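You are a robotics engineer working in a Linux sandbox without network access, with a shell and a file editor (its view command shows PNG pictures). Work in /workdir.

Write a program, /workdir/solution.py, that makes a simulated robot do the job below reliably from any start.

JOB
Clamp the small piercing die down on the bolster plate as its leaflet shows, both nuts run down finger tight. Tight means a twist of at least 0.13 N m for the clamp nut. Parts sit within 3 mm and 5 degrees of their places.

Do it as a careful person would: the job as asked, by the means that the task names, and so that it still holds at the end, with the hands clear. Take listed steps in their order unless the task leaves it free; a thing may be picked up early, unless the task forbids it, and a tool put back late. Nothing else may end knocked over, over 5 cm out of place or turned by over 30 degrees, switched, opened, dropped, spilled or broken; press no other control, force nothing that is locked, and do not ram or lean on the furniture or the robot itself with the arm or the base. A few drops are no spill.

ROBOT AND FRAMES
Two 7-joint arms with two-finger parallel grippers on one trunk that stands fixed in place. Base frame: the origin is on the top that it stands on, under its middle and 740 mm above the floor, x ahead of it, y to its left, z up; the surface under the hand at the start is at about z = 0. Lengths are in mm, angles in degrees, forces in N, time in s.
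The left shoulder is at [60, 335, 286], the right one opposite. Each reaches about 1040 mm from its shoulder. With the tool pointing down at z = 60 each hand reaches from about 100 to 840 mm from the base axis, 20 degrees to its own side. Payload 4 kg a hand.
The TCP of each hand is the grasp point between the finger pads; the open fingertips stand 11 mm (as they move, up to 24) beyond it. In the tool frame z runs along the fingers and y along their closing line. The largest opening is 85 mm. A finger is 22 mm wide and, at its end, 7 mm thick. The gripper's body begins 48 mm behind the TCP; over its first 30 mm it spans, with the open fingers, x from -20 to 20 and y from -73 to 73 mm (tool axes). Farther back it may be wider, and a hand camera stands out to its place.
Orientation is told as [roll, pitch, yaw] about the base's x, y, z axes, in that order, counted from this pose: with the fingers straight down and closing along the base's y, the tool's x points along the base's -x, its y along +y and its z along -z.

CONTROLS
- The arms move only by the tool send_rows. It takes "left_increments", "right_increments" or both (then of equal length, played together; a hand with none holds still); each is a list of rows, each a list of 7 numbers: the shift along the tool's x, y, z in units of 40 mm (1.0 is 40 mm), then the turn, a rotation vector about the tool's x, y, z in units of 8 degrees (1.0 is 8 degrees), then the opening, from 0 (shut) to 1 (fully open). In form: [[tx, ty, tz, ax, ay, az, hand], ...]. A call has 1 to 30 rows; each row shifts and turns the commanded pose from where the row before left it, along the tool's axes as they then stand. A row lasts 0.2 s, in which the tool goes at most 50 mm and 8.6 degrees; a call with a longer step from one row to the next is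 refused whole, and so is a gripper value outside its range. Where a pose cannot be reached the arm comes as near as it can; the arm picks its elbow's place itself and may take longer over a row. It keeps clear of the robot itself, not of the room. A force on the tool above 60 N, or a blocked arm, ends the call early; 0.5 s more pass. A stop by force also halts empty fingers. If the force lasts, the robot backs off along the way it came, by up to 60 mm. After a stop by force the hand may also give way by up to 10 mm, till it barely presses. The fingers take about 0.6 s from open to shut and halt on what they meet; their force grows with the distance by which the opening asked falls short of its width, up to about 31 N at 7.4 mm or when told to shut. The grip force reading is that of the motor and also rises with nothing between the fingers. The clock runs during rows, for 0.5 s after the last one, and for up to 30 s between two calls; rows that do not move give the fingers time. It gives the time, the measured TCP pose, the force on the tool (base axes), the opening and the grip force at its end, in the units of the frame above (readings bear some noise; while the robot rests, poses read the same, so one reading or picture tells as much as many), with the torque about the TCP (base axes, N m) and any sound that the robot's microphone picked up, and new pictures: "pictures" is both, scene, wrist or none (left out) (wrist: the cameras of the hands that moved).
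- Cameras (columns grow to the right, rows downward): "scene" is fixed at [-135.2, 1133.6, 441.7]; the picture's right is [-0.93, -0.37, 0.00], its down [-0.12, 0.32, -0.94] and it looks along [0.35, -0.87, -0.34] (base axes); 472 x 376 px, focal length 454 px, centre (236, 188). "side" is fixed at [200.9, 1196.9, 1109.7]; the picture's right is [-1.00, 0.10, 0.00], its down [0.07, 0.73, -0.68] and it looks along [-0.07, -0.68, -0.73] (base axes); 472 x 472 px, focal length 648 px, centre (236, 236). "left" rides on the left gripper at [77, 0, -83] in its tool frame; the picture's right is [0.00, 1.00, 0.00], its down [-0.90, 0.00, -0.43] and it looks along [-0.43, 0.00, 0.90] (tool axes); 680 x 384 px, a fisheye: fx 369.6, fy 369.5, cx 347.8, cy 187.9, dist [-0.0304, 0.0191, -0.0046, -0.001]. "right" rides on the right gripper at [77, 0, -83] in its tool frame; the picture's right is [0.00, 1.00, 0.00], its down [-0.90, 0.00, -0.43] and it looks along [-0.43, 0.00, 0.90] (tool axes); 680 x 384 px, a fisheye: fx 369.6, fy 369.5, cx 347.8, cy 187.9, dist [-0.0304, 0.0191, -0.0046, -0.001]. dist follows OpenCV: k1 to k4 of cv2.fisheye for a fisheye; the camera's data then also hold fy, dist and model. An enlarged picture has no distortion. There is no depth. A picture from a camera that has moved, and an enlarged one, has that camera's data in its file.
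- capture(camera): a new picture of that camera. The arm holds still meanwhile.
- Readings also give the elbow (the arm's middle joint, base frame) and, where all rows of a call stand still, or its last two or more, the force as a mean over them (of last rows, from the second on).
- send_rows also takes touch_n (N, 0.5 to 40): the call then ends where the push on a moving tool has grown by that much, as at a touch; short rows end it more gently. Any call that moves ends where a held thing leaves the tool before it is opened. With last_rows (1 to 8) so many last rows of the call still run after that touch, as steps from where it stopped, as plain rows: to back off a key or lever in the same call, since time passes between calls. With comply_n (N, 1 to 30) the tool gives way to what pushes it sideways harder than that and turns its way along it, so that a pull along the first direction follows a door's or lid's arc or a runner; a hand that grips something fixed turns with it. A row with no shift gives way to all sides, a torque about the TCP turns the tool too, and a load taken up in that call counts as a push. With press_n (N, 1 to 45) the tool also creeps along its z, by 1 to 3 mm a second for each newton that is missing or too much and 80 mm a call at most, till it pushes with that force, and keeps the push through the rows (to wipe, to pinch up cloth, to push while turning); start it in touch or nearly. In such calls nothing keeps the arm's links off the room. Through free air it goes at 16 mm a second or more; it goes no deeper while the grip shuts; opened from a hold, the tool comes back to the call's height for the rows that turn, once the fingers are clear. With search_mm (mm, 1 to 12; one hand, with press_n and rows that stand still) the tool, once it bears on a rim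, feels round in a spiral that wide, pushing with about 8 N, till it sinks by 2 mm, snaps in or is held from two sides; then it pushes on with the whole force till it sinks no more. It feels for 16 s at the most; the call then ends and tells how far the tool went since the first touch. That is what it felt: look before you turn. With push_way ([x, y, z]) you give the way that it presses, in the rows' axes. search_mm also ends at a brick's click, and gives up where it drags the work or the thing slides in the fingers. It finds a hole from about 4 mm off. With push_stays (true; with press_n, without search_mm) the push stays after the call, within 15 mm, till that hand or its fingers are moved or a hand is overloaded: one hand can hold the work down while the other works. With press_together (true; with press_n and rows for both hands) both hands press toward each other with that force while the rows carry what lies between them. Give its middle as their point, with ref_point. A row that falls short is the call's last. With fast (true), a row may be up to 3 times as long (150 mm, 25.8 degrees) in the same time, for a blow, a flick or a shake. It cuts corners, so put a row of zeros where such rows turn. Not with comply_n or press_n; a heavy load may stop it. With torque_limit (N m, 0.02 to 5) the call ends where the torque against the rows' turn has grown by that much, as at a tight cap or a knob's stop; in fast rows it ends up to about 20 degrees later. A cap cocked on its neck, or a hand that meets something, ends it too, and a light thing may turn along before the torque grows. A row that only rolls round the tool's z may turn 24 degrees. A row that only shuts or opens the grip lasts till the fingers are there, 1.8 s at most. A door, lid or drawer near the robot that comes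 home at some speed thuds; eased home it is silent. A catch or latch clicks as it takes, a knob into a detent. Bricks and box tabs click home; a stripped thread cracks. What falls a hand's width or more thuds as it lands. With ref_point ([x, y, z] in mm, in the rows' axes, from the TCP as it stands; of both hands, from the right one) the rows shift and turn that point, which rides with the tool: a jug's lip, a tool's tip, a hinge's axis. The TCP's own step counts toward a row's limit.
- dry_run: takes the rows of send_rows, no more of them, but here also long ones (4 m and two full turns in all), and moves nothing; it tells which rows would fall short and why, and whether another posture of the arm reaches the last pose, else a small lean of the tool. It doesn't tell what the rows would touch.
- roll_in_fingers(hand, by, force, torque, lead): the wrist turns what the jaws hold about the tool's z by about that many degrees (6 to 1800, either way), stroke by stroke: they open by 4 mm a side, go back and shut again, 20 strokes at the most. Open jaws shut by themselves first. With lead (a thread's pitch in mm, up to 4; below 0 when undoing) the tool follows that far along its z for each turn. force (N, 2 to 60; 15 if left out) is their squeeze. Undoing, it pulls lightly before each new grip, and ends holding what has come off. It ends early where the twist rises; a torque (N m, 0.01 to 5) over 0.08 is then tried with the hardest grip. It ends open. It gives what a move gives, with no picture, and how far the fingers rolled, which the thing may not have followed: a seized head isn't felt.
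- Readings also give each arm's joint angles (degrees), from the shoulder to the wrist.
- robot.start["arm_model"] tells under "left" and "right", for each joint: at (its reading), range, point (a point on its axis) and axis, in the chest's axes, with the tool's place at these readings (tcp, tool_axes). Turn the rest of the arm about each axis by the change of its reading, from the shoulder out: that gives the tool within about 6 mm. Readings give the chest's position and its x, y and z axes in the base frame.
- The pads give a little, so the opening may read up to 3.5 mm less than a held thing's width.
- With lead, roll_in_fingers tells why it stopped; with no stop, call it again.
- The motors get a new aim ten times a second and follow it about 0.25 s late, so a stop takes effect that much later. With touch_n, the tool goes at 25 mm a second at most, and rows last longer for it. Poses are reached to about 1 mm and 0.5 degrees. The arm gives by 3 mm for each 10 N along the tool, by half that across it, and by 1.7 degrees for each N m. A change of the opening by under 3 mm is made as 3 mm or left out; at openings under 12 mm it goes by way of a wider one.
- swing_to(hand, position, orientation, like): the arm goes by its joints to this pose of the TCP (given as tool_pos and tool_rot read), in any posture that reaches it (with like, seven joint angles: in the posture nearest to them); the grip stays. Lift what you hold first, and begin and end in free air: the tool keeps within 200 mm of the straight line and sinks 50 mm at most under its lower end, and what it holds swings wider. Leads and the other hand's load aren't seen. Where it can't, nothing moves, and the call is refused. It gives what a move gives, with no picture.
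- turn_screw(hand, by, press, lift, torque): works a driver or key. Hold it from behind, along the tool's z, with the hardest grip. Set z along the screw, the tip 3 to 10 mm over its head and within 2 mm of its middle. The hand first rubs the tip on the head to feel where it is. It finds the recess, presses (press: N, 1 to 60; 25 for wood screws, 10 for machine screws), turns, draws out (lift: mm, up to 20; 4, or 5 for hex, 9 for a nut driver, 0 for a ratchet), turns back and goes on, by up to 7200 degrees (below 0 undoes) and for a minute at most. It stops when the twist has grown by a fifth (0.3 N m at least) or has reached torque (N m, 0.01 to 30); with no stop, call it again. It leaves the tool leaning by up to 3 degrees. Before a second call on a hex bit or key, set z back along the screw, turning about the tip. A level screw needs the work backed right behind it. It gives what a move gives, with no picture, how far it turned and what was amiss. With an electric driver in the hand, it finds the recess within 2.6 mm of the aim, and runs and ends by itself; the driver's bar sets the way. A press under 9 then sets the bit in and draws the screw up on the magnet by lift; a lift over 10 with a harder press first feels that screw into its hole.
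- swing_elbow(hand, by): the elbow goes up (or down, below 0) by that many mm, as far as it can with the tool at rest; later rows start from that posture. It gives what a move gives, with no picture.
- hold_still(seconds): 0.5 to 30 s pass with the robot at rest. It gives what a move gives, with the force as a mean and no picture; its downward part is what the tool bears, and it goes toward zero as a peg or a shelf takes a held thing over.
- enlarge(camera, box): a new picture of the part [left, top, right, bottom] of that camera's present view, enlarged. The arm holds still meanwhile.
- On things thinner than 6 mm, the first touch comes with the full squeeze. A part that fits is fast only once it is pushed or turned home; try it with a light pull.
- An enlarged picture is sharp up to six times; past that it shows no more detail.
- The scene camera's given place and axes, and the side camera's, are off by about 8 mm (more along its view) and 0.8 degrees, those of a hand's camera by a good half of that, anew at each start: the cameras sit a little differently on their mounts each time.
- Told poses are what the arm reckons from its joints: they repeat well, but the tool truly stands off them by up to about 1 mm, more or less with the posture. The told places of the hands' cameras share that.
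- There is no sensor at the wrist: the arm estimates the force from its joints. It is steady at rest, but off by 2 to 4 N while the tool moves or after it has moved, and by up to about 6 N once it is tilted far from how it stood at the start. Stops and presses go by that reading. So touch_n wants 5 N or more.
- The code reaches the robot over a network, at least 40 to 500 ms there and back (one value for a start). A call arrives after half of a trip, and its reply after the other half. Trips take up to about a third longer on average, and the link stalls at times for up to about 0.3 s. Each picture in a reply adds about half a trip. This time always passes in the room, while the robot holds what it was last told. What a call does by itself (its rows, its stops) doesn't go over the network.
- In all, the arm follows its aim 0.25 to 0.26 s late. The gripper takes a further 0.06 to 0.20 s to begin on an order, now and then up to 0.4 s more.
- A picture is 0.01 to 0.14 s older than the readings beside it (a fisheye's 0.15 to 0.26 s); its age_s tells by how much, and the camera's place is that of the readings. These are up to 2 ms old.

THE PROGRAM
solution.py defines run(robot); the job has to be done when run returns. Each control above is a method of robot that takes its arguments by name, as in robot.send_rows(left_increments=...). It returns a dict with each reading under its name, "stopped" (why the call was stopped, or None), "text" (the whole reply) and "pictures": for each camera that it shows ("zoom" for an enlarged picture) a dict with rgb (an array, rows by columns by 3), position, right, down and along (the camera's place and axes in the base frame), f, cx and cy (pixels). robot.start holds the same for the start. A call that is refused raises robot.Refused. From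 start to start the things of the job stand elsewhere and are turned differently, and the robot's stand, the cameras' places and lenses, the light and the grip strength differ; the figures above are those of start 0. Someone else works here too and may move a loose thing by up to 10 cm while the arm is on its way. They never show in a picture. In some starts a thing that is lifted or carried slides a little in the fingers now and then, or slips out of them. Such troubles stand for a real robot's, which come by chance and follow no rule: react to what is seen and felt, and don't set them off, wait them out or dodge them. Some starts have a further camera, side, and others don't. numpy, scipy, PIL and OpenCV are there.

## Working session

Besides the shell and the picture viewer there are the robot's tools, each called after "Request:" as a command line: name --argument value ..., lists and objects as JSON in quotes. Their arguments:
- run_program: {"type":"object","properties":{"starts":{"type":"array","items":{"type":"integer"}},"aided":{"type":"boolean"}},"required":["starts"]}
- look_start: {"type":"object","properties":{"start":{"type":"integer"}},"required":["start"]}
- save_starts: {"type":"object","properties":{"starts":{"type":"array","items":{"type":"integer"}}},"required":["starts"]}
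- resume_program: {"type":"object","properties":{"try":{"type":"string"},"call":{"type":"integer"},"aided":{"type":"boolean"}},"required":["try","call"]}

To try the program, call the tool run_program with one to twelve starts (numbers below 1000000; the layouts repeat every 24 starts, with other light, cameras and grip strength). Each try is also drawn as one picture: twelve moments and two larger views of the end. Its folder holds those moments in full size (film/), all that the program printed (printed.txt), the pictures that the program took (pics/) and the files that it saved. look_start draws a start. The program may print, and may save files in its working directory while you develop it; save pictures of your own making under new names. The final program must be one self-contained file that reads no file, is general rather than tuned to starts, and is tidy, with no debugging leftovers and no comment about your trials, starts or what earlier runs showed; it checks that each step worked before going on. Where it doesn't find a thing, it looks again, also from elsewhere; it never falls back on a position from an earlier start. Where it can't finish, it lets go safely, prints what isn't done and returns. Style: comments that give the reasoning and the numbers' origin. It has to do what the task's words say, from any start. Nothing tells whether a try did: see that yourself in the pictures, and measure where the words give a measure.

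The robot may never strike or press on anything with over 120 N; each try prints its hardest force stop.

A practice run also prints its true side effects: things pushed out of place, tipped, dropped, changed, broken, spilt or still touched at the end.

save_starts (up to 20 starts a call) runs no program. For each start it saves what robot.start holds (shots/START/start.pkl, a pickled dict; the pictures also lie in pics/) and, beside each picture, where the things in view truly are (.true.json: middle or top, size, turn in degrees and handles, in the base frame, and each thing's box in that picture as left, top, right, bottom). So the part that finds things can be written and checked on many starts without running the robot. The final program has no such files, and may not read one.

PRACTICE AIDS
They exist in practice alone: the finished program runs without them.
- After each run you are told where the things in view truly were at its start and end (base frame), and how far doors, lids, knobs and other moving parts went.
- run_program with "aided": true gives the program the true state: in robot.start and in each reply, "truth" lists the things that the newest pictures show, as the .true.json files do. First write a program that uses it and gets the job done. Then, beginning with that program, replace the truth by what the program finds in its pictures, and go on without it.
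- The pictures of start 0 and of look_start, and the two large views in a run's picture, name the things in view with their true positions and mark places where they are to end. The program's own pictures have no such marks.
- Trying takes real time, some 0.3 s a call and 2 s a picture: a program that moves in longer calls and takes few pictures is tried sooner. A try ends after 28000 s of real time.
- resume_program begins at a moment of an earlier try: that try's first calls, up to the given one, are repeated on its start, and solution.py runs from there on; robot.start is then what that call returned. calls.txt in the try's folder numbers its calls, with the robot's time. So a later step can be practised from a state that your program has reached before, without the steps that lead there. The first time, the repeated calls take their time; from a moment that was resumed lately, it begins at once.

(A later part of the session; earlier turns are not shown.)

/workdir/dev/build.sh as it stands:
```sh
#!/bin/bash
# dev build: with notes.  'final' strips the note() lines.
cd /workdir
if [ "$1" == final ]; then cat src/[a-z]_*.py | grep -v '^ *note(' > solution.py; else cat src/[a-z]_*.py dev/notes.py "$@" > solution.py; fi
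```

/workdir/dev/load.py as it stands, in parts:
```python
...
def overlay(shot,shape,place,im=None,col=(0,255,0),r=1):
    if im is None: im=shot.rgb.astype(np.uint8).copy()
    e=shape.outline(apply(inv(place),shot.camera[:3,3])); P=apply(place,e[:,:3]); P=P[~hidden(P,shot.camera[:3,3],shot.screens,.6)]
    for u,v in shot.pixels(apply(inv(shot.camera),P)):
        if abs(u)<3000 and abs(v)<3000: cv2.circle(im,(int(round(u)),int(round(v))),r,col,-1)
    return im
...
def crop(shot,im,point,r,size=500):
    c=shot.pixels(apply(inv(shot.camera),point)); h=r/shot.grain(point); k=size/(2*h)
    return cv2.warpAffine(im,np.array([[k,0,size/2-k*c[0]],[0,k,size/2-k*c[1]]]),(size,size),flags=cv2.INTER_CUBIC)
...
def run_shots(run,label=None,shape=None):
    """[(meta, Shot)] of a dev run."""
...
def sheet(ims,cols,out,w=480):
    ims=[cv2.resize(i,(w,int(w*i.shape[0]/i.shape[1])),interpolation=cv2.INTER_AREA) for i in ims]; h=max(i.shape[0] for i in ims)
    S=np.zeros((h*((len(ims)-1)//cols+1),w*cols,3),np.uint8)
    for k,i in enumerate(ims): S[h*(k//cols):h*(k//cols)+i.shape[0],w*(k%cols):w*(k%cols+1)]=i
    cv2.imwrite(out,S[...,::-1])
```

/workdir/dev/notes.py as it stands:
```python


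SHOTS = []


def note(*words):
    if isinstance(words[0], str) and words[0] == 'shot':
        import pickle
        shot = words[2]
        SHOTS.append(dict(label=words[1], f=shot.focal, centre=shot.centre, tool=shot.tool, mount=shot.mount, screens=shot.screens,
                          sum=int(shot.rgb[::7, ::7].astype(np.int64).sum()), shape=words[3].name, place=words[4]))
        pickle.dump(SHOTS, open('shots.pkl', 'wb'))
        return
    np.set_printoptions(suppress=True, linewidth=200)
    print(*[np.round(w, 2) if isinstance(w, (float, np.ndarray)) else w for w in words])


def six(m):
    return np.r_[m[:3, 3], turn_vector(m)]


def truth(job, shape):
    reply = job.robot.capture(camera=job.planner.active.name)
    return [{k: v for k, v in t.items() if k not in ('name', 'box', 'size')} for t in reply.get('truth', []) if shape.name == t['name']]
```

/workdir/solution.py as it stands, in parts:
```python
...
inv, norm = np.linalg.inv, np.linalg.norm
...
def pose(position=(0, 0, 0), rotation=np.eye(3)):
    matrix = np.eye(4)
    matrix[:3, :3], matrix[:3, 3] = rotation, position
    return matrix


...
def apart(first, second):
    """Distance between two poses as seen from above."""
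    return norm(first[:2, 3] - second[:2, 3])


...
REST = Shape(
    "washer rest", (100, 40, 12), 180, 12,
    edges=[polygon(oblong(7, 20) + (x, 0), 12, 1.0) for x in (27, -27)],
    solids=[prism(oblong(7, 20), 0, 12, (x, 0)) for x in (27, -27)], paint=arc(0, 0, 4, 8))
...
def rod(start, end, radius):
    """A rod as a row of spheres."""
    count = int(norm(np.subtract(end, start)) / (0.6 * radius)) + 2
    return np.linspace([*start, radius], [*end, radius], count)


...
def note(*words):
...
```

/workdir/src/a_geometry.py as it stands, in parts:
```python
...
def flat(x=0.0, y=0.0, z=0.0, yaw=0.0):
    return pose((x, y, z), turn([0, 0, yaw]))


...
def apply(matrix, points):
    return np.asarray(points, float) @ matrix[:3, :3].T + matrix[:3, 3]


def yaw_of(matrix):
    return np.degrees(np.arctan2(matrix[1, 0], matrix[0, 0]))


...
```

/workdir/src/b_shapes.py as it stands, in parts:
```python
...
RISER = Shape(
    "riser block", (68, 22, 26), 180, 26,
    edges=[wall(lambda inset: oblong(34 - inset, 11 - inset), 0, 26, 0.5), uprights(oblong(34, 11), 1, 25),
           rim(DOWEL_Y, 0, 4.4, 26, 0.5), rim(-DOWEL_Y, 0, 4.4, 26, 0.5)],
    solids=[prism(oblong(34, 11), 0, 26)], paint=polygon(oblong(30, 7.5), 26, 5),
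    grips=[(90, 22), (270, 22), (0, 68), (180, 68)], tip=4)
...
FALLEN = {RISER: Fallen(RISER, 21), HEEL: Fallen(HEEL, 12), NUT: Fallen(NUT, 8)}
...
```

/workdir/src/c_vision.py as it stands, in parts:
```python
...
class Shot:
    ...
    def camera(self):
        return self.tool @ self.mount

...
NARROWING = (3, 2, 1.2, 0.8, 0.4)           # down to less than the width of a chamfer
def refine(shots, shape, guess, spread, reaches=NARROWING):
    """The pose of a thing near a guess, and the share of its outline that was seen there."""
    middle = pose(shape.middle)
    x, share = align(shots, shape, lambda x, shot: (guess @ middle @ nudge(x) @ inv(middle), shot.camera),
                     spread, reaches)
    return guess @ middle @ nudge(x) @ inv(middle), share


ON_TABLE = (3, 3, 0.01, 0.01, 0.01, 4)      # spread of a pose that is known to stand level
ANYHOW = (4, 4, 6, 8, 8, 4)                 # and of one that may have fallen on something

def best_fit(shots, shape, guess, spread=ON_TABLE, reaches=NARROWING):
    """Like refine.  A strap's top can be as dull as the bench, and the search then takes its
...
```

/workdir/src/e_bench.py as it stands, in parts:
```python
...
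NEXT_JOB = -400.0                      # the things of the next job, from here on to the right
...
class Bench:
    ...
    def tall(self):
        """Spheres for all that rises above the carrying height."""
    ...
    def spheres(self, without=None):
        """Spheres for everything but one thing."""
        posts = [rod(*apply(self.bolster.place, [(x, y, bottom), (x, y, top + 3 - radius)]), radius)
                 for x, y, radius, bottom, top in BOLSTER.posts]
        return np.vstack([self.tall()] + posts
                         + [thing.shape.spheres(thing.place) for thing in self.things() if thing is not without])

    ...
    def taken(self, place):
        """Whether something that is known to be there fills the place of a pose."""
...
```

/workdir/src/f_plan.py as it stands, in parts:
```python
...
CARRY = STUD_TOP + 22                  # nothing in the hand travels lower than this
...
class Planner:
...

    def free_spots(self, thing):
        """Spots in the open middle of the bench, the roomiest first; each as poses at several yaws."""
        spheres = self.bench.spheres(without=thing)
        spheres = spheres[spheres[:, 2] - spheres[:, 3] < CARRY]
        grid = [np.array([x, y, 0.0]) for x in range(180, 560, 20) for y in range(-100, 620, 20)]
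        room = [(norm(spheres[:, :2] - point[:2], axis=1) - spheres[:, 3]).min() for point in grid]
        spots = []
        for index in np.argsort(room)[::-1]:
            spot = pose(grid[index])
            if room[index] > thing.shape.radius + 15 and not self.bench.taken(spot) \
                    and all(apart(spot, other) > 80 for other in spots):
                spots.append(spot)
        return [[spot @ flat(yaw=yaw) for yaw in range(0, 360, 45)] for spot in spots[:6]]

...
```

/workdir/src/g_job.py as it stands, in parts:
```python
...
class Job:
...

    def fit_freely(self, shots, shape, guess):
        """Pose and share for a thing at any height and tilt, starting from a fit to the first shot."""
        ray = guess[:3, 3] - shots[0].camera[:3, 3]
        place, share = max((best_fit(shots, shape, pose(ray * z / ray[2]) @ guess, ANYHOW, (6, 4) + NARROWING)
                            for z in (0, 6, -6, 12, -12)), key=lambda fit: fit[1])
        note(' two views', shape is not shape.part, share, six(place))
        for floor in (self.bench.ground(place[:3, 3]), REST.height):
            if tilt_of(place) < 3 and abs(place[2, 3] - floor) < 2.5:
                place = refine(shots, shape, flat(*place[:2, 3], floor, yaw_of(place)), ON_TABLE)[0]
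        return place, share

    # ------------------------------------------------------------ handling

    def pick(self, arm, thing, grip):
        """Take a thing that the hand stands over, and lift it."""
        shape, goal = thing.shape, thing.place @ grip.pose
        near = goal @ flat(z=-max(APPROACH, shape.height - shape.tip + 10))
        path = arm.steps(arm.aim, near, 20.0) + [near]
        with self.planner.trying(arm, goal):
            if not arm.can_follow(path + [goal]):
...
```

```bash
cd /workdir && head -40 runs/029_start12/printed.txt | cut -c1-220; cat /tmp/t5.txt; wc -l solution.py src/*.py
```

```text
stock piercing die False 1.68 [306.39 494.84  -0.  ] 73.21
stock clamp washer False 1.87 [293.3  -79.42   0.  ] -0.0
stock heel block False 2.1 [387.34 449.64  -0.  ] 0.0
stock heel block False 2.04 [428.1  655.56  -0.  ] 0.0
stock riser block False 2.1 [152.56 254.51  -0.  ] 47.26
stock riser block True 1.85 [406.15 549.96  -0.  ] 89.9
stock hairpin strap False 1.93 [235.69 243.51   0.  ] -103.85
stock hairpin strap False 1.71 [148.31  -1.15  -0.  ] 88.92
stock clamp nut False 1.57 [423.85 107.88   0.  ] 22.15
stock clamp nut False 1.53 [ 99.69 -45.96  -0.  ] 22.49
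spot riser block False [0.37, 0.29] [0.18]
spot riser block True [0.96, 0.49] [0.91, 0.18]
spot clamp nut False [0.99, 0.4] [0.95]
spot clamp nut True [0.52, 0.42] [0.5]
spot clamp nut False [0.78, 0.2] [0.91]
spot clamp nut True [0.53, 0.33] [0.56]
stock clamp washer False 2.0 [ 317.   -119.63   12.  ] 0.01
PLAN riser block left by_way_of_bench 1.79 68.0 0 0 0.0 [406.93 550.41  -0.  ] [540. -80.   0.]
spot riser block False [0.35, 0.35] []
spot riser block True [0.95, 0.54] [0.95, 0.14]
PLAN riser block left by_way_of_bench 0.98 68.0 0 0 0.0 [406.67 549.93  -0.  ] [540. -80.   0.]
 down None [ 0.32  0.44  0.02  0.1  -0.2   0.16] [1.5 0.8 2.7]
 grip 68.0 68.0 [-0.38  0.33 -0.28  0.1   0.3  -0.04] [1.9 0.6 2.3]
 held 0.99 [ 0.06 -0.25 -0.08 -0.   -0.    0.11]
 in hand [0.94, 0.89, 0.16, 0.13, 0.07] [-0.03 -0.03 -0.   -0.06 -0.01 -0.  ] 68.0
 put False -0.18 [-0.45 -0.19 -0.18 -0.02 -0.06  0.46] [1.3 4.6 4.9]
PLAN riser block left transfer 0.98 68.0 45 0 2.65 [540. -80.   0.] [540. -60.   0.]
spot riser block False [0.37, 0.23] [0.32]
spot riser block True [0.97, 0.39] [0.69, 0.31]
 two views False 0.43 [540.24 -80.21  -4.45  -0.99  -7.08 135.24]
 two views True 0.81 [541.56 -78.99  -1.42  -1.43  -7.93 135.43]
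PLAN riser block left by_way_of_bench 2.77 68.0 10 0 0.0 [541.56 -78.99  -1.42] [ 540. -100.    0.]
 down None [-0.65  0.38  0.38 -0.2  -0.23  0.05] [ 0.5 -0.3  2.7]
 grip 68.4 68.0 [-0.57 -0.53  0.36 -0.4   0.27  0.06] [-0.1  1.3  2.5]
 held 0.46 [ 0.22  0.49  0.72  0.   -0.   -0.23]
Trying again: the riser block does not sit in the fingers as it should.
[544.9 -77.   19.2] None [{'centre': [152.0, 254.0, 13.0], 'yaw': 137.0, 'tilt': 0, 'foot_top_z': [0.0, 26.0]}, {'centre': [540.0, -81.0, 11.0], 'yaw': -112.0, 'tilt': 90, 'foot_top_z': [0.0, 22.0]}]
spot riser block False [0.42, 0.3] [0.26]
spot riser block True [0.98, 0.42] [0.88, 0.6]
Trying again: neither arm can get at the riser block.
0 risR risL/-10(1.5) dieL/-10 heeL/-10 heeL strL strR wasR(2.7)D wasRD nutR nutR 6s
1 risL risL/-35(6.3) dieL/-10 heeL heeR strR strR wasR(1.7)D wasRD nutR nutL(1.7) 5s
2 risR risR/20(7.6) dieL/-10(1.5) heeL/-10 heeR/-10(1.7) strR strL/-10(1.7) wasL(2.2)D wasLD nutR nutRa20(2.6) 7s
3 risL risL/-10 dieR heeL heeR strR strR wasR(1.8)D wasRD nutL nutL 5s
4 risR(1.7) risL/-10(4.3) dieL/-10 heeL heeL strL strR wasL(2.4)D wasLD nutL nutR 5s
5 risL(4.5) risL/-35(6.2) dieL/-10 heeL heeL strL strL wasL(2.4)D wasLD nutL nutR 4s
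6 risR/10(2.5) risR/20(2.9) dieR/20(2.9) heeL heeL/-10 strL strL wasL(2.0)D wasLD nutL nutR 4s
7 risL risR(1.3) dieL/-20(2.5) heeL heeL strL strL wasL(1.7)D wasLD nutL nutLa10(1.2) 3s
8 risL risL dieL/-10 heeL/-20(2.0) heeR strL strL/-10 wasL(1.9)D wasLD nutL nutR 5s
9 risL risL dieR/10(2.0) heeL heeL strL strR(1.2) wasL(2.8)D wasLD nutL nutR 6s
10 risL risL dieL/-10(1.8) heeL heeR strL strR wasL(2.6)D wasLD nutL nutL 5s
11 risR(2.1) risR/10(2.6) dieL heeL heeR strL strL wasL(1.7)D wasLD nutL nutR 5s
12 risL risR/-10(1.6) dieL heeL heeL strR/-10(2.4) strR/-26(8.3) wasL(2.4)D wasL/-10(1.6)D nutL nutLa-20(4.1) 4s
13 risL risR dieL heeL heeR/20(2.6) strL strR wasL(2.2)D wasLD nutR(1.5) nutR 3s
14 risL/-10(1.5) risR/10(4.0) dieR heeL/-10(1.5) heeR/-20(2.5) strR strR wasR(2.1)D wasR/-10D nutR nutR 3s
15 risL risR/10(2.0) dieL/-26(3.5) heeL heeL strL strL wasL(2.3)D wasLD nutL nutR 2s
16 risL/-10(1.5) risL/-35(8.3) dieR/-10(1.6) heeR heeL/-10(1.5) strR strR wasL(3.0)D wasLD nutL nutRa-10(2.0) 4s
17 risL risL/-35(5.5) dieR heeL heeR/10(2.4) strL strL(2.3) wasL(1.9)D wasLD nutL nutL 4s
18 risL/-10(1.5) risL/-10(1.6) dieR heeR heeL strL strL wasL(2.3)D wasLD nutL nutL/-26a20(7.3) STAGE nutL 9s
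19 risL risL/-35(5.9) dieL/-26(3.3) heeL heeL/-10 strL strR wasL(2.4)D wasLD nutL nutL 3s
20 risR risL/-35(6.0) dieL/-10 heeL heeL strL strL wasL(2.1)D wasLD nutR nutR 3s
21 risR risL dieL/-26(2.6) heeL heeL strL strL/-10 wasL(2.0)D wasLD nutL nutL 2s
22 risL risL dieL/-20(2.5) heeL heeR/10(1.5) strL strL wasL(1.9)D wasRD nutL nutL 6s
23 risR risR/-35(5.9) dieL heeL heeL/-10 strL strR wasL(2.5)D wasLD nutL nutR 4s
  1744 solution.py
   153 src/a_geometry.py
   176 src/b_shapes.py
   257 src/c_vision.py
   262 src/d_arm.py
   187 src/e_bench.py
   208 src/f_plan.py
   464 src/g_job.py
  3451 total
```

```bash
cd /workdir && python3 - <<'EOF'
exec(open('dev/load.py').read())
S=run_shots('029_start12',('spot','spot2','held'),'riser'); ims=[]
F=FALLEN[RISER]
for m,s in S[:7]:
    p=m['place']; g=flat(*p[:2,3],0,yaw_of(p)); q,share=refine([s],F,g,ON_TABLE); print(m['label'],six(q),share,s.camera[:3,3])
    ims+=[crop(s,s.rgb.astype(np.uint8),apply(q,F.middle),50,480),crop(s,overlay(s,F,q,r=1),apply(q,F.middle),50,480)]
sheet(ims[4:12],4,'/tmp/o.png',480)
EOF
```

```text
spot [406.95 549.47  -0.    -0.    -0.    90.16] 0.8072625698324022 [478.68 593.92 243.13]
spot [406.67 549.94  -0.    -0.    -0.    90.16] 0.9530791788856305 [490.74 547.85 226.95]
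held [406.63 549.67  -0.    -0.    -0.    90.39] 0.9871794871794872 [490.35 547.9  104.64]
spot [540.33 -80.51  -0.     0.    -0.   134.53] 0.6529411764705882 [ 506.52 -116.26  264.35]
spot2 [540.13 -81.17  -0.     0.    -0.   135.42] 0.7576601671309192 [491.85 -91.04 284.65]
held [540.69 -80.92  -0.     0.     0.   135.58] 0.943217665615142 [ 490.88 -133.51  110.07]
spot [540.12 -80.02  -0.     0.     0.   135.84] 0.7958333333333333 [ 603.89 -136.57  243.6 ]
```

View /tmp/o.png

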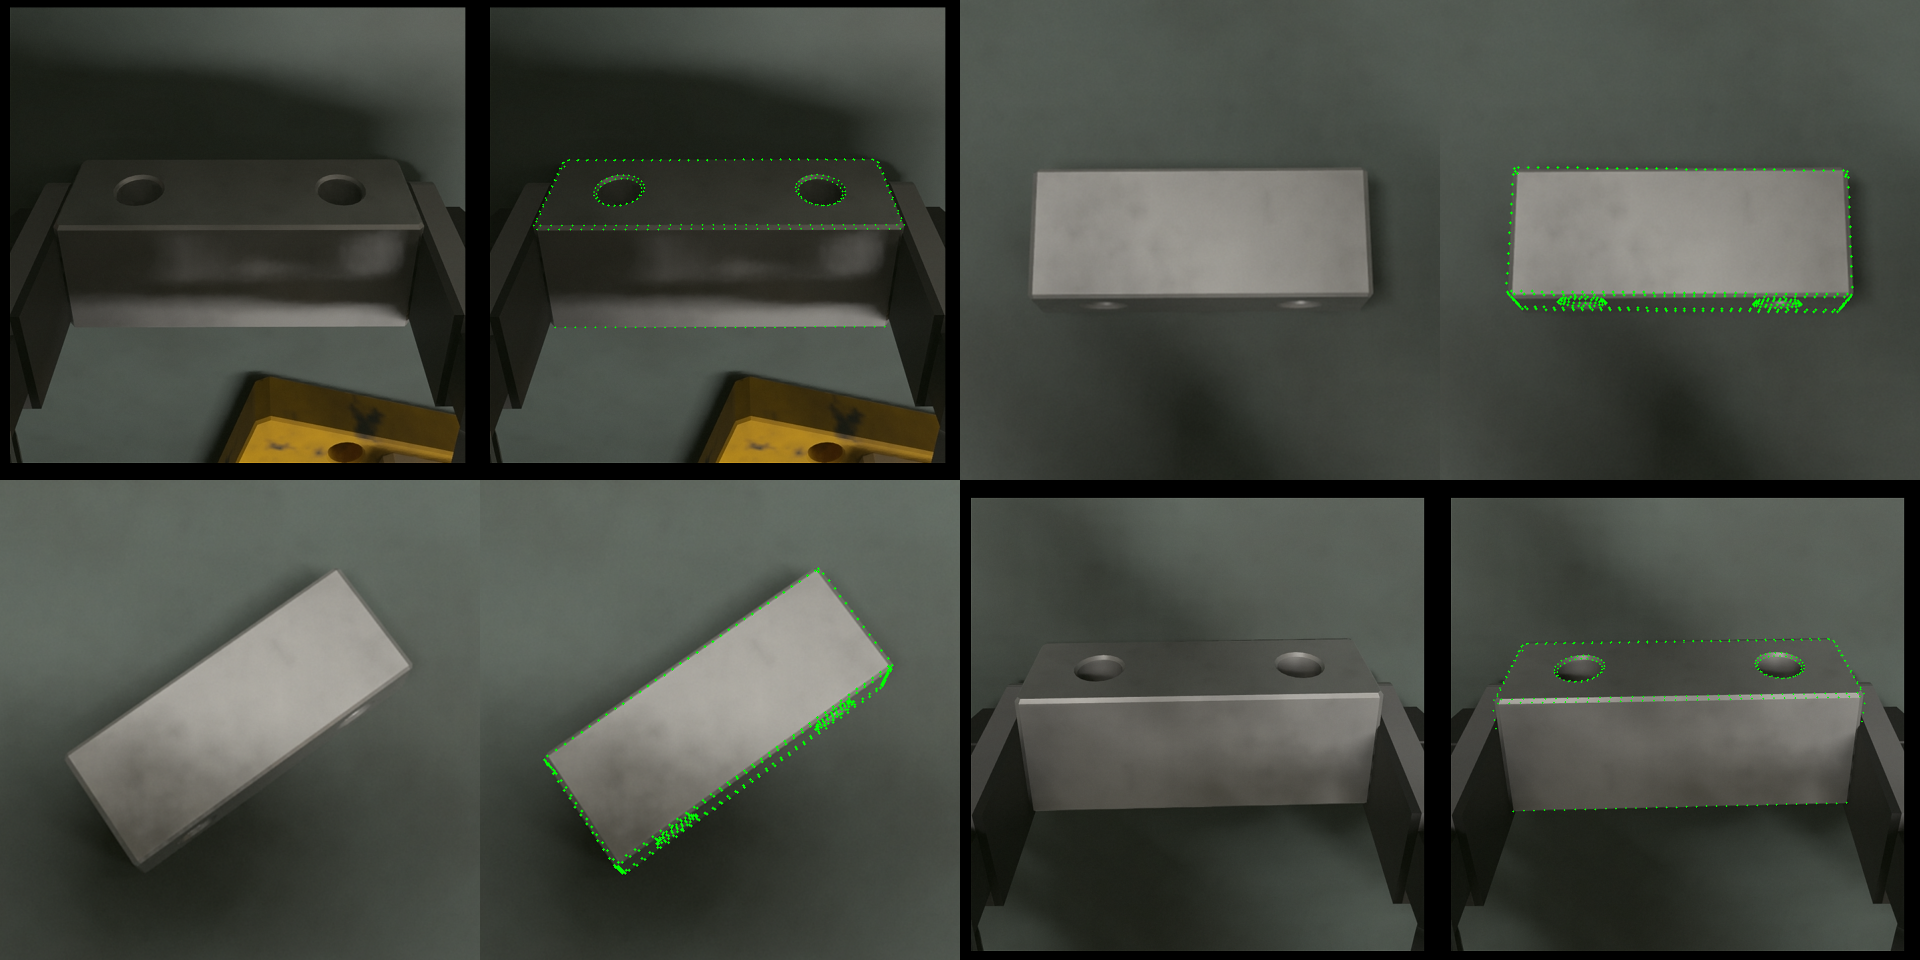

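```bash
cd /workdir && python3 - <<'EOF'
p='src/g_job.py'; s=open(p).read()
a=s.index("    def fit_freely(self"); b=s.index("    # ------------------------------------------------------------ handling")
s=s[:a]+'''    def fit_freely(self, shots, shape, guess):
        """Pose and share for a thing at any height and tilt, starting from a fit to the first shot."""
        ray = guess[:3, 3] - shots[0].camera[:3, 3]
        free, share = max((best_fit(shots, shape, pose(ray * z / ray[2]) @ guess, ANYHOW, (6, 4) + NARROWING)
                           for z in (0, 6, -6, 12, -12)), key=lambda fit: fit[1])
        x, y, z = apply(free, shape.middle) - shape.middle
        ground = self.bench.ground(free[:3, 3])
        # More unknowns always fit a little better, so they have to earn their place.
        fits = [(0.15, free, share),
                (0.07, *refine(shots, shape, flat(x, y, max(z, ground), yaw_of(free)), AT_ANY_HEIGHT))]
        fits += [(0, *refine(shots, shape, flat(x, y, floor, yaw_of(free)), ON_TABLE))
                 for floor in (ground, REST.height) if floor >= ground]
        note(' two views', shape is not shape.part, [round(fit[2], 2) for fit in fits], six(free))
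        return max((fit for fit in fits if apply(fit[1], shape.middle)[2] > ground + shape.height / 2 - 1.5),
                   key=lambda fit: fit[2] - fit[0])[1:]

'''+s[b:]
open(p,'w').write(s)
p='src/c_vision.py'; s=open(p).read()
s=s.replace('''ANYHOW = (4, 4, 6, 8, 8, 4)                 # and of one that may have fallen on something''','''AT_ANY_HEIGHT = (3, 3, 6, 0.01, 0.01, 4)    # of one that may have fallen on something
ANYHOW = (4, 4, 6, 8, 8, 4)                 # and of one that may lean on it''')
open(p,'w').write(s)
p='src/e_bench.py'; s=open(p).read()
s=s.replace('''        return np.vstack([self.tall()] + posts
''','''        # The next job's loose things are under 15 mm tall.
        next_job = [rod((150, y, 0), (600, y, 0), 15) for y in self.bolster.place[1, 3] + NEXT_JOB - np.arange(0, 150, 30)]
        return np.vstack([self.tall()] + posts + next_job
''')
open(p,'w').write(s)
p='src/f_plan.py'; s=open(p).read()
a=s.index("    def free_spots("); b=s.index("        return [[spot @ flat")
s=s[:a]+'''    def free_spots(self, thing):
        """Spots in the open middle of the bench, roomy and near ones first; each as poses at several yaws."""
        spheres = self.bench.spheres(without=thing)
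        spheres = spheres[spheres[:, 2] - spheres[:, 3] < CARRY]
        grid = np.array(list(itertools.product(range(180, 560, 20), range(-100, 620, 20))), float)
        room = np.array([(norm(spheres[:, :2] - point, axis=1) - spheres[:, 3]).min() for point in grid])
        spots = []
        for index in np.argsort(0.1 * norm(grid - thing.place[:2, 3], axis=1) - np.minimum(room, 100)):
            spot = flat(*grid[index])
            if room[index] > thing.shape.radius + 15 and not self.bench.taken(spot) \\
                    and all(apart(spot, other) > 80 for other in spots):
                spots.append(spot)
'''+s[b:]
open(p,'w').write(s)
EOF
dev/build.sh /tmp/tail.py && python3 -c "exec(open('solution.py').read())"
```

```text
(no output)
```

Request:
resume_program --try "028_start12" --call 100 --aided true

```text
start 12: the program ran to its end; ended at 629 s after 222 calls; force stops 0; side effects: none; picture: runs/030_start12/film.png
truly, at the start (base frame, mm): piercing die middle [307.0, 494.0, 15.0], turned -107.0 degrees; riser block middle [152.0, 254.0, 13.0], turned 137.0 degrees; heel block middle [429.0, 654.0, 19.0], turned 119.0 degrees; hairpin strap middle [146.0, -2.0, 6.0], turned 89.0 degrees; clamp washer middle [293.0, -71.0, 15.0], turned -65.0 degrees; riser block middle [411.0, 547.0, 13.0], turned 124.0 degrees; heel block middle [388.0, 448.0, 19.0], turned 0.0 degrees; hairpin strap middle [235.0, 241.0, 6.0], turned -104.0 degrees; clamp washer middle [316.0, -120.0, 15.0], turned -65.0 degrees; clamp nut middle [423.0, 107.0, 9.0], turned 51.0 degrees; clamp nut middle [98.0, -45.0, 9.0], turned 177.0 degrees; washer rest middle [305.0, -95.0, 6.0], turned -65.0 degrees; clamping leaflet middle [564.0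, 327.0, 133.0], turned -89.0 degrees; trial blank middle [331.0, -255.0, 40.0], turned -90.0 degrees; side gauge middle [509.0, -240.0, 4.0], turned 0.0 degrees; die insert middle [226.0, -235.0, 7.0], turned 90.0 degrees
truly, at the end (base frame, mm): piercing die middle [307.0, 494.0, 15.0], turned -107.0 degrees; riser block middle [346.0, 184.0, 37.0], turned -90.0 degrees; heel block middle [429.0, 654.0, 19.0], turned 119.0 degrees; hairpin strap middle [146.0, -2.0, 6.0], turned 89.0 degrees; clamp washer middle [293.0, -71.0, 15.0], turned -65.0 degrees; riser block middle [346.0, 256.0, 37.0], turned -90.0 degrees; heel block middle [388.0, 448.0, 19.0], turned 0.0 degrees; hairpin strap middle [235.0, 241.0, 6.0], turned -104.0 degrees; clamp washer middle [316.0, -120.0, 15.0], turned -65.0 degrees; clamp nut middle [423.0, 107.0, 9.0], turned 51.0 degrees; clamp nut middle [98.0, -45.0, 9.0], turned 177.0 degrees; clamping leaflet middle [564.0, 327.0, 133.0], turned -89.0 degrees; washer rest middle [305.0, -95.0, 6.0], turned -65.0 degrees
_way_of_bench 4.14 26.0 -10 0 0.0 [406.45 549.76  -0.  ] [200. 600.   0.]
 down None [-0.24 -0.65  0.34  0.23  0.2   0.17] [ 2.9 -0.4  2.6]
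 grip 25.8 26.0 [-0.92 -0.05 -0.66 -0.    0.   -0.03] [ 3.2 -0.6  2.2]
 held 0.83 [ 0.17  0.03  0.73  0.   -0.    0.59]
 in hand [0.86, 0.73, 0.19, 0.11, 0.05] [ 0.98  0.03 -0.24 -0.02 -1.54 -0.04] 25.8
 put True 0.73 [ 0.31  0.07  0.73 -0.03 -0.28  0.13] [ 2.3 -0.7  1.5]
PLAN riser block left transfer 1.74 68.0 -45 0 2.65 [200. 600.   0.] [260. 600.   0.]
spot riser block False [0.41, 0.31] [0.18]
spot riser block True [0.91, 0.52] [0.87, 0.17]
PLAN riser block left transfer 1.74 68.0 -45 0 2.65 [199.07 601.23  -0.  ] [260. 600.   0.]
 down None [-0.41  0.42 -0.59  0.16 -0.1   0.26] [3.3 0.2 2.4]
 grip 68.0 68.0 [ 0.51  0.32  0.05 -0.08 -0.2   0.12] [2.  0.3 2.9]
 held 0.89 [ 0.04 -1.14 -0.06 -0.    0.    0.3 ]
 in hand [0.85, 0.85, 0.73, 0.66, 0.52] [ 0.03 -0.66 -2.24 -1.38 -0.    0.1 ] 68.0
 put False -0.54 [0.28 0.15 2.11 0.04 0.2  0.  ] [ 1.3  1.4 -1.4]
PLAN riser block left transfer 0.0 68 0 0 0.0 [260. 600.   0.] [346.64 255.51  23.97]
spot riser block False [0.97, 0.45] [0.86, 0.49]
spot riser block True [0.71, 0.5] [0.3, 0.11]
PLAN riser block left transfer 0.0 68 0 0 0.0 [259.98 603.65  -0.  ] [346.64 255.51  23.97]
 down None [-0.05 -0.87 -0.78  0.   -0.1   0.33] [0.4 0.9 1.5]
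 grip 68.0 68 [-0.05 -0.45 -0.98 -0.1  -0.1   0.33] [-0.4  0.2  4.1]
 held 0.97 [-0.   -0.61  0.13 -0.    0.    0.39]
 in hand [0.9, 0.85, 0.06, 0.07, 0.08] [-0.03 -0.03  0.02 -0.15  0.01  0.01] 68.0
 plate 0.86 [-0.26  1.11 -0.43] [ 0.15 -0.03  0.2 ]
 put True 0.31 [-0.51 -0.25  0.31 -0.07 -0.11  0.12] [ 3.3  1.6 -0.5]
 check riser block 0.91 [-0.81 -0.62  0.    0.    0.   -0.02]
PLAN riser block right transfer 1.58 68 -10 0 0.0 [152.42 254.59  -0.  ] [346.64 183.51  23.95]
spot riser block False [0.86, 0.37] [0.82, 0.42]
spot riser block True [0.69, 0.45] [0.25, 0.09]
PLAN riser block right transfer 1.08 68 -10 0 0.0 [152.96 254.21  -0.  ] [346.64 183.51  23.95]
 down None [-0.22  0.51 -0.1  -0.16  0.3   0.25] [-1.2  0.   1.8]
 grip 68.0 68 [ 0.01  0.31 -0.04  0.14 -0.1   0.25] [ 0.2 -0.4 -0.3]
 held 0.97 [ 0.08  0.18  0.25  0.   -0.    0.08]
 in hand [0.94, 0.89, 0.16, 0.16, 0.09] [-0.02 -0.04  0.09  0.17  0.    0.  ] 68.0
 plate 0.82 [-0.04 -0.17 -0.26] [ 0.02 -0.03 -0.01]
 put True 0.64 [-0.06 -0.04  0.64  0.12  0.03 -0.11] [ 0.4 -0.7 -1.8]
 check riser block 0.91 [-0.07 -0.32 -0.   -0.    0.   -0.08]
The die is clamped (resumed)
```

View /workdir/runs/030_start12/film.png

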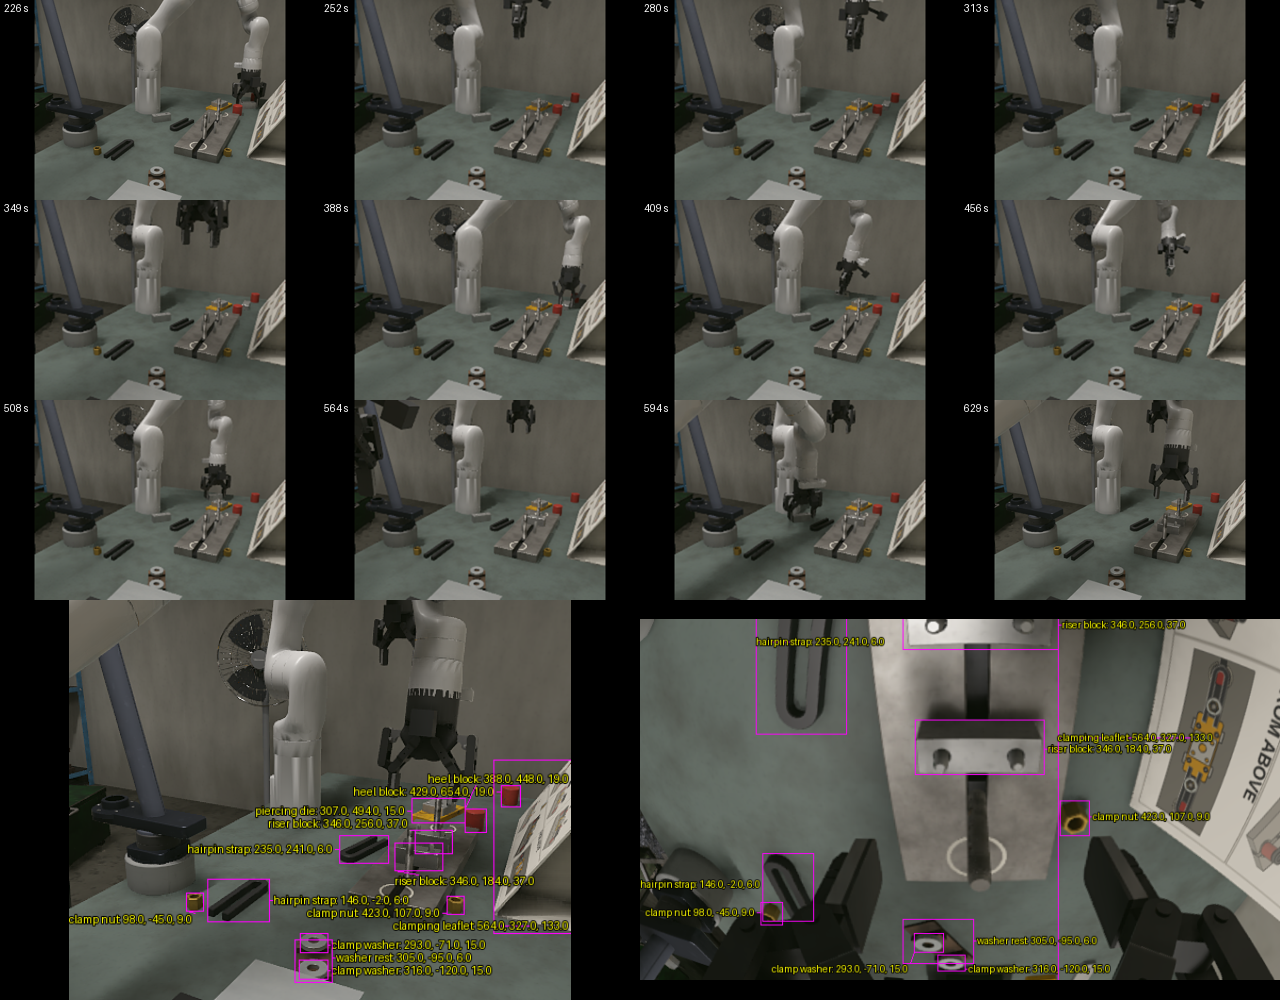

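```bash
cd /workdir && python3 dev/mkresume.py 028_start3 10 0 && dev/build.sh /tmp/tail.py && python3 -c "exec(open('solution.py').read())"; sed -n 525,530p runs/028_start3/calls.txt
```

```text
525 999.0 s send_rows
526 1000.7 s send_rows
527 1000.9 s enlarge
528 1002.5 s send_rows
529 1002.7 s capture
530 1004.3 s send_rows
```

Request:
resume_program --try "028_start3" --call 528 --aided true

```text
start 3: the program crashed; ended at 1431 s after 89 calls; force stops 0; side effects: none; picture: runs/031_start3/film.png
truly, at the start (base frame, mm): piercing die middle [121.0, 133.0, 15.0], turned 0.0 degrees; riser block middle [387.0, 438.0, 13.0], turned -154.0 degrees; heel block middle [190.0, 211.0, 19.0], turned 152.0 degrees; hairpin strap middle [187.0, 0.0, 6.0], turned 90.0 degrees; clamp washer middle [394.0, -41.0, 15.0], turned -95.0 degrees; riser block middle [242.0, 515.0, 13.0], turned 29.0 degrees; heel block middle [317.0, 587.0, 19.0], turned 147.0 degrees; hairpin strap middle [546.0, -54.0, 6.0], turned 120.0 degrees; clamp washer middle [390.0, -95.0, 15.0], turned -95.0 degrees; clamp nut middle [492.0, 44.0, 9.0], turned -82.0 degrees; clamp nut middle [223.0, -184.0, 9.0], turned -147.0 degrees; clamping leaflet middle [556.0, 304.0, 133.0], turned -85.0 degrees; washer rest middle [392.0, -68.0, 6.0], turned -95.0 degrees; trial blank middle [331.0, -305.0, 40.0], turned -90.0 degrees; blank stand middle [346.0, -305.0, 20.0], turned -90.0 degrees; die insert middle [226.0, -285.0, 7.0], turned 90.0 degrees
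truly, at the end (base frame, mm): piercing die middle [346.0, 171.0, 65.0], turned -90.0 degrees; riser block middle [346.0, 206.0, 37.0], turned 90.0 degrees; heel block middle [346.0, 30.0, 43.0], turned 122.0 degrees; hairpin strap middle [346.0, 273.0, 68.0], turned 90.0 degrees; clamp washer middle [345.0, 252.0, 77.0], turned -6.0 degrees; riser block middle [346.0, 134.0, 37.0], turned 90.0 degrees; heel block middle [346.0, 310.0, 43.0], turned -33.0 degrees; hairpin strap middle [346.0, 68.0, 68.0], turned -90.0 degrees; clamp washer middle [346.0, 88.0, 77.0], turned 1.0 degrees; clamp nut middle [510.0, 77.0, 10.0], turned -19.0 degrees; clamp nut middle [346.0, 252.0, 89.0], turned -75.0 degrees; washer rest middle [393.0, -68.0, 6.0], turned -92.0 degrees; clamping leaflet middle [556.0, 304.0, 133.0], turned -85.0 degrees
, 'yaw': -19.0, 'tilt': 90, 'foot_top_z': [-5.0, 24.0]}, {'centre': [346.0, 252.0, 89.0], 'yaw': -75.0, 'tilt': 0, 'foot_top_z': [80.0, 98.0]}]
Trying again: neither arm can get at the clamp nut.
[345.6 128.8 177.7] None [{'centre': [510.0, 77.0, 10.0], 'yaw': -19.0, 'tilt': 90, 'foot_top_z': [-5.0, 24.0]}, {'centre': [346.0, 252.0, 89.0], 'yaw': -75.0, 'tilt': 0, 'foot_top_z': [80.0, 98.0]}]
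Trying again: neither arm can get at the clamp nut.
[345.7 128.8 177.7] None [{'centre': [510.0, 77.0, 10.0], 'yaw': -19.0, 'tilt': 90, 'foot_top_z': [-5.0, 24.0]}, {'centre': [346.0, 252.0, 89.0], 'yaw': -75.0, 'tilt': 0, 'foot_top_z': [80.0, 98.0]}]
Trying again: neither arm can get at the clamp nut.
[345.6 128.8 177.7] None [{'centre': [510.0, 77.0, 10.0], 'yaw': -19.0, 'tilt': 90, 'foot_top_z': [-5.0, 24.0]}, {'centre': [346.0, 252.0, 89.0], 'yaw': -75.0, 'tilt': 0, 'foot_top_z': [80.0, 98.0]}]
Trying again: neither arm can get at the clamp nut.
[345.6 128.8 177.7] None [{'centre': [510.0, 77.0, 10.0], 'yaw': -19.0, 'tilt': 90, 'foot_top_z': [-5.0, 24.0]}, {'centre': [346.0, 252.0, 89.0], 'yaw': -75.0, 'tilt': 0, 'foot_top_z': [80.0, 98.0]}]
Trying again: neither arm can get at the clamp nut.
[345.7 128.8 177.7] None [{'centre': [510.0, 77.0, 10.0], 'yaw': -19.0, 'tilt': 90, 'foot_top_z': [-5.0, 24.0]}, {'centre': [346.0, 252.0, 89.0], 'yaw': -75.0, 'tilt': 0, 'foot_top_z': [80.0, 98.0]}]
Trying again: neither arm can get at the clamp nut.
[345.6 128.8 177.7] None [{'centre': [510.0, 77.0, 10.0], 'yaw': -19.0, 'tilt': 90, 'foot_top_z': [-5.0, 24.0]}, {'centre': [346.0, 252.0, 89.0], 'yaw': -75.0, 'tilt': 0, 'foot_top_z': [80.0, 98.0]}]
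Trying again: neither arm can get at the clamp nut.
[345.6 128.8 177.7] None [{'centre': [510.0, 77.0, 10.0], 'yaw': -19.0, 'tilt': 90, 'foot_top_z': [-5.0, 24.0]}, {'centre': [346.0, 252.0, 89.0], 'yaw': -75.0, 'tilt': 0, 'foot_top_z': [80.0, 98.0]}]
Traceback (most recent call last):
  File "solution.py", line 1751, in run
    for step in STEPS[10:][:99]: job.mount(*step)
                                 ~~~~~~~~~^^^^^^^
  File "solution.py", line 1702, in mount
    raise Trouble(f"a {missing[0].name} is nowhere to be seen" if missing else f"the {shape.name} won't go on")
<run_path>.Trouble: the clamp nut won't go on
```

```bash
cd /workdir && wc -l src/* && ls runs | tail -20 && cat dev/build.sh
```

```text
  153 src/a_geometry.py
  176 src/b_shapes.py
  258 src/c_vision.py
  262 src/d_arm.py
  189 src/e_bench.py
  208 src/f_plan.py
  469 src/g_job.py
 1715 total
022_start3
023_start14
024_start14
025_start12
025_start14
025_start16
025_start2
025_start3
025_start5
026_start18
027_start18
028_start12
028_start14
028_start18
028_start3
028_start4
028_start5
029_start12
030_start12
031_start3
#!/bin/bash
# dev build: with notes.  'final' strips the note() lines.
cd /workdir
if [ "$1" == final ]; then cat src/[a-z]_*.py | grep -v '^ *note(' > solution.py; else cat src/[a-z]_*.py dev/notes.py "$@" > solution.py; fi
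```

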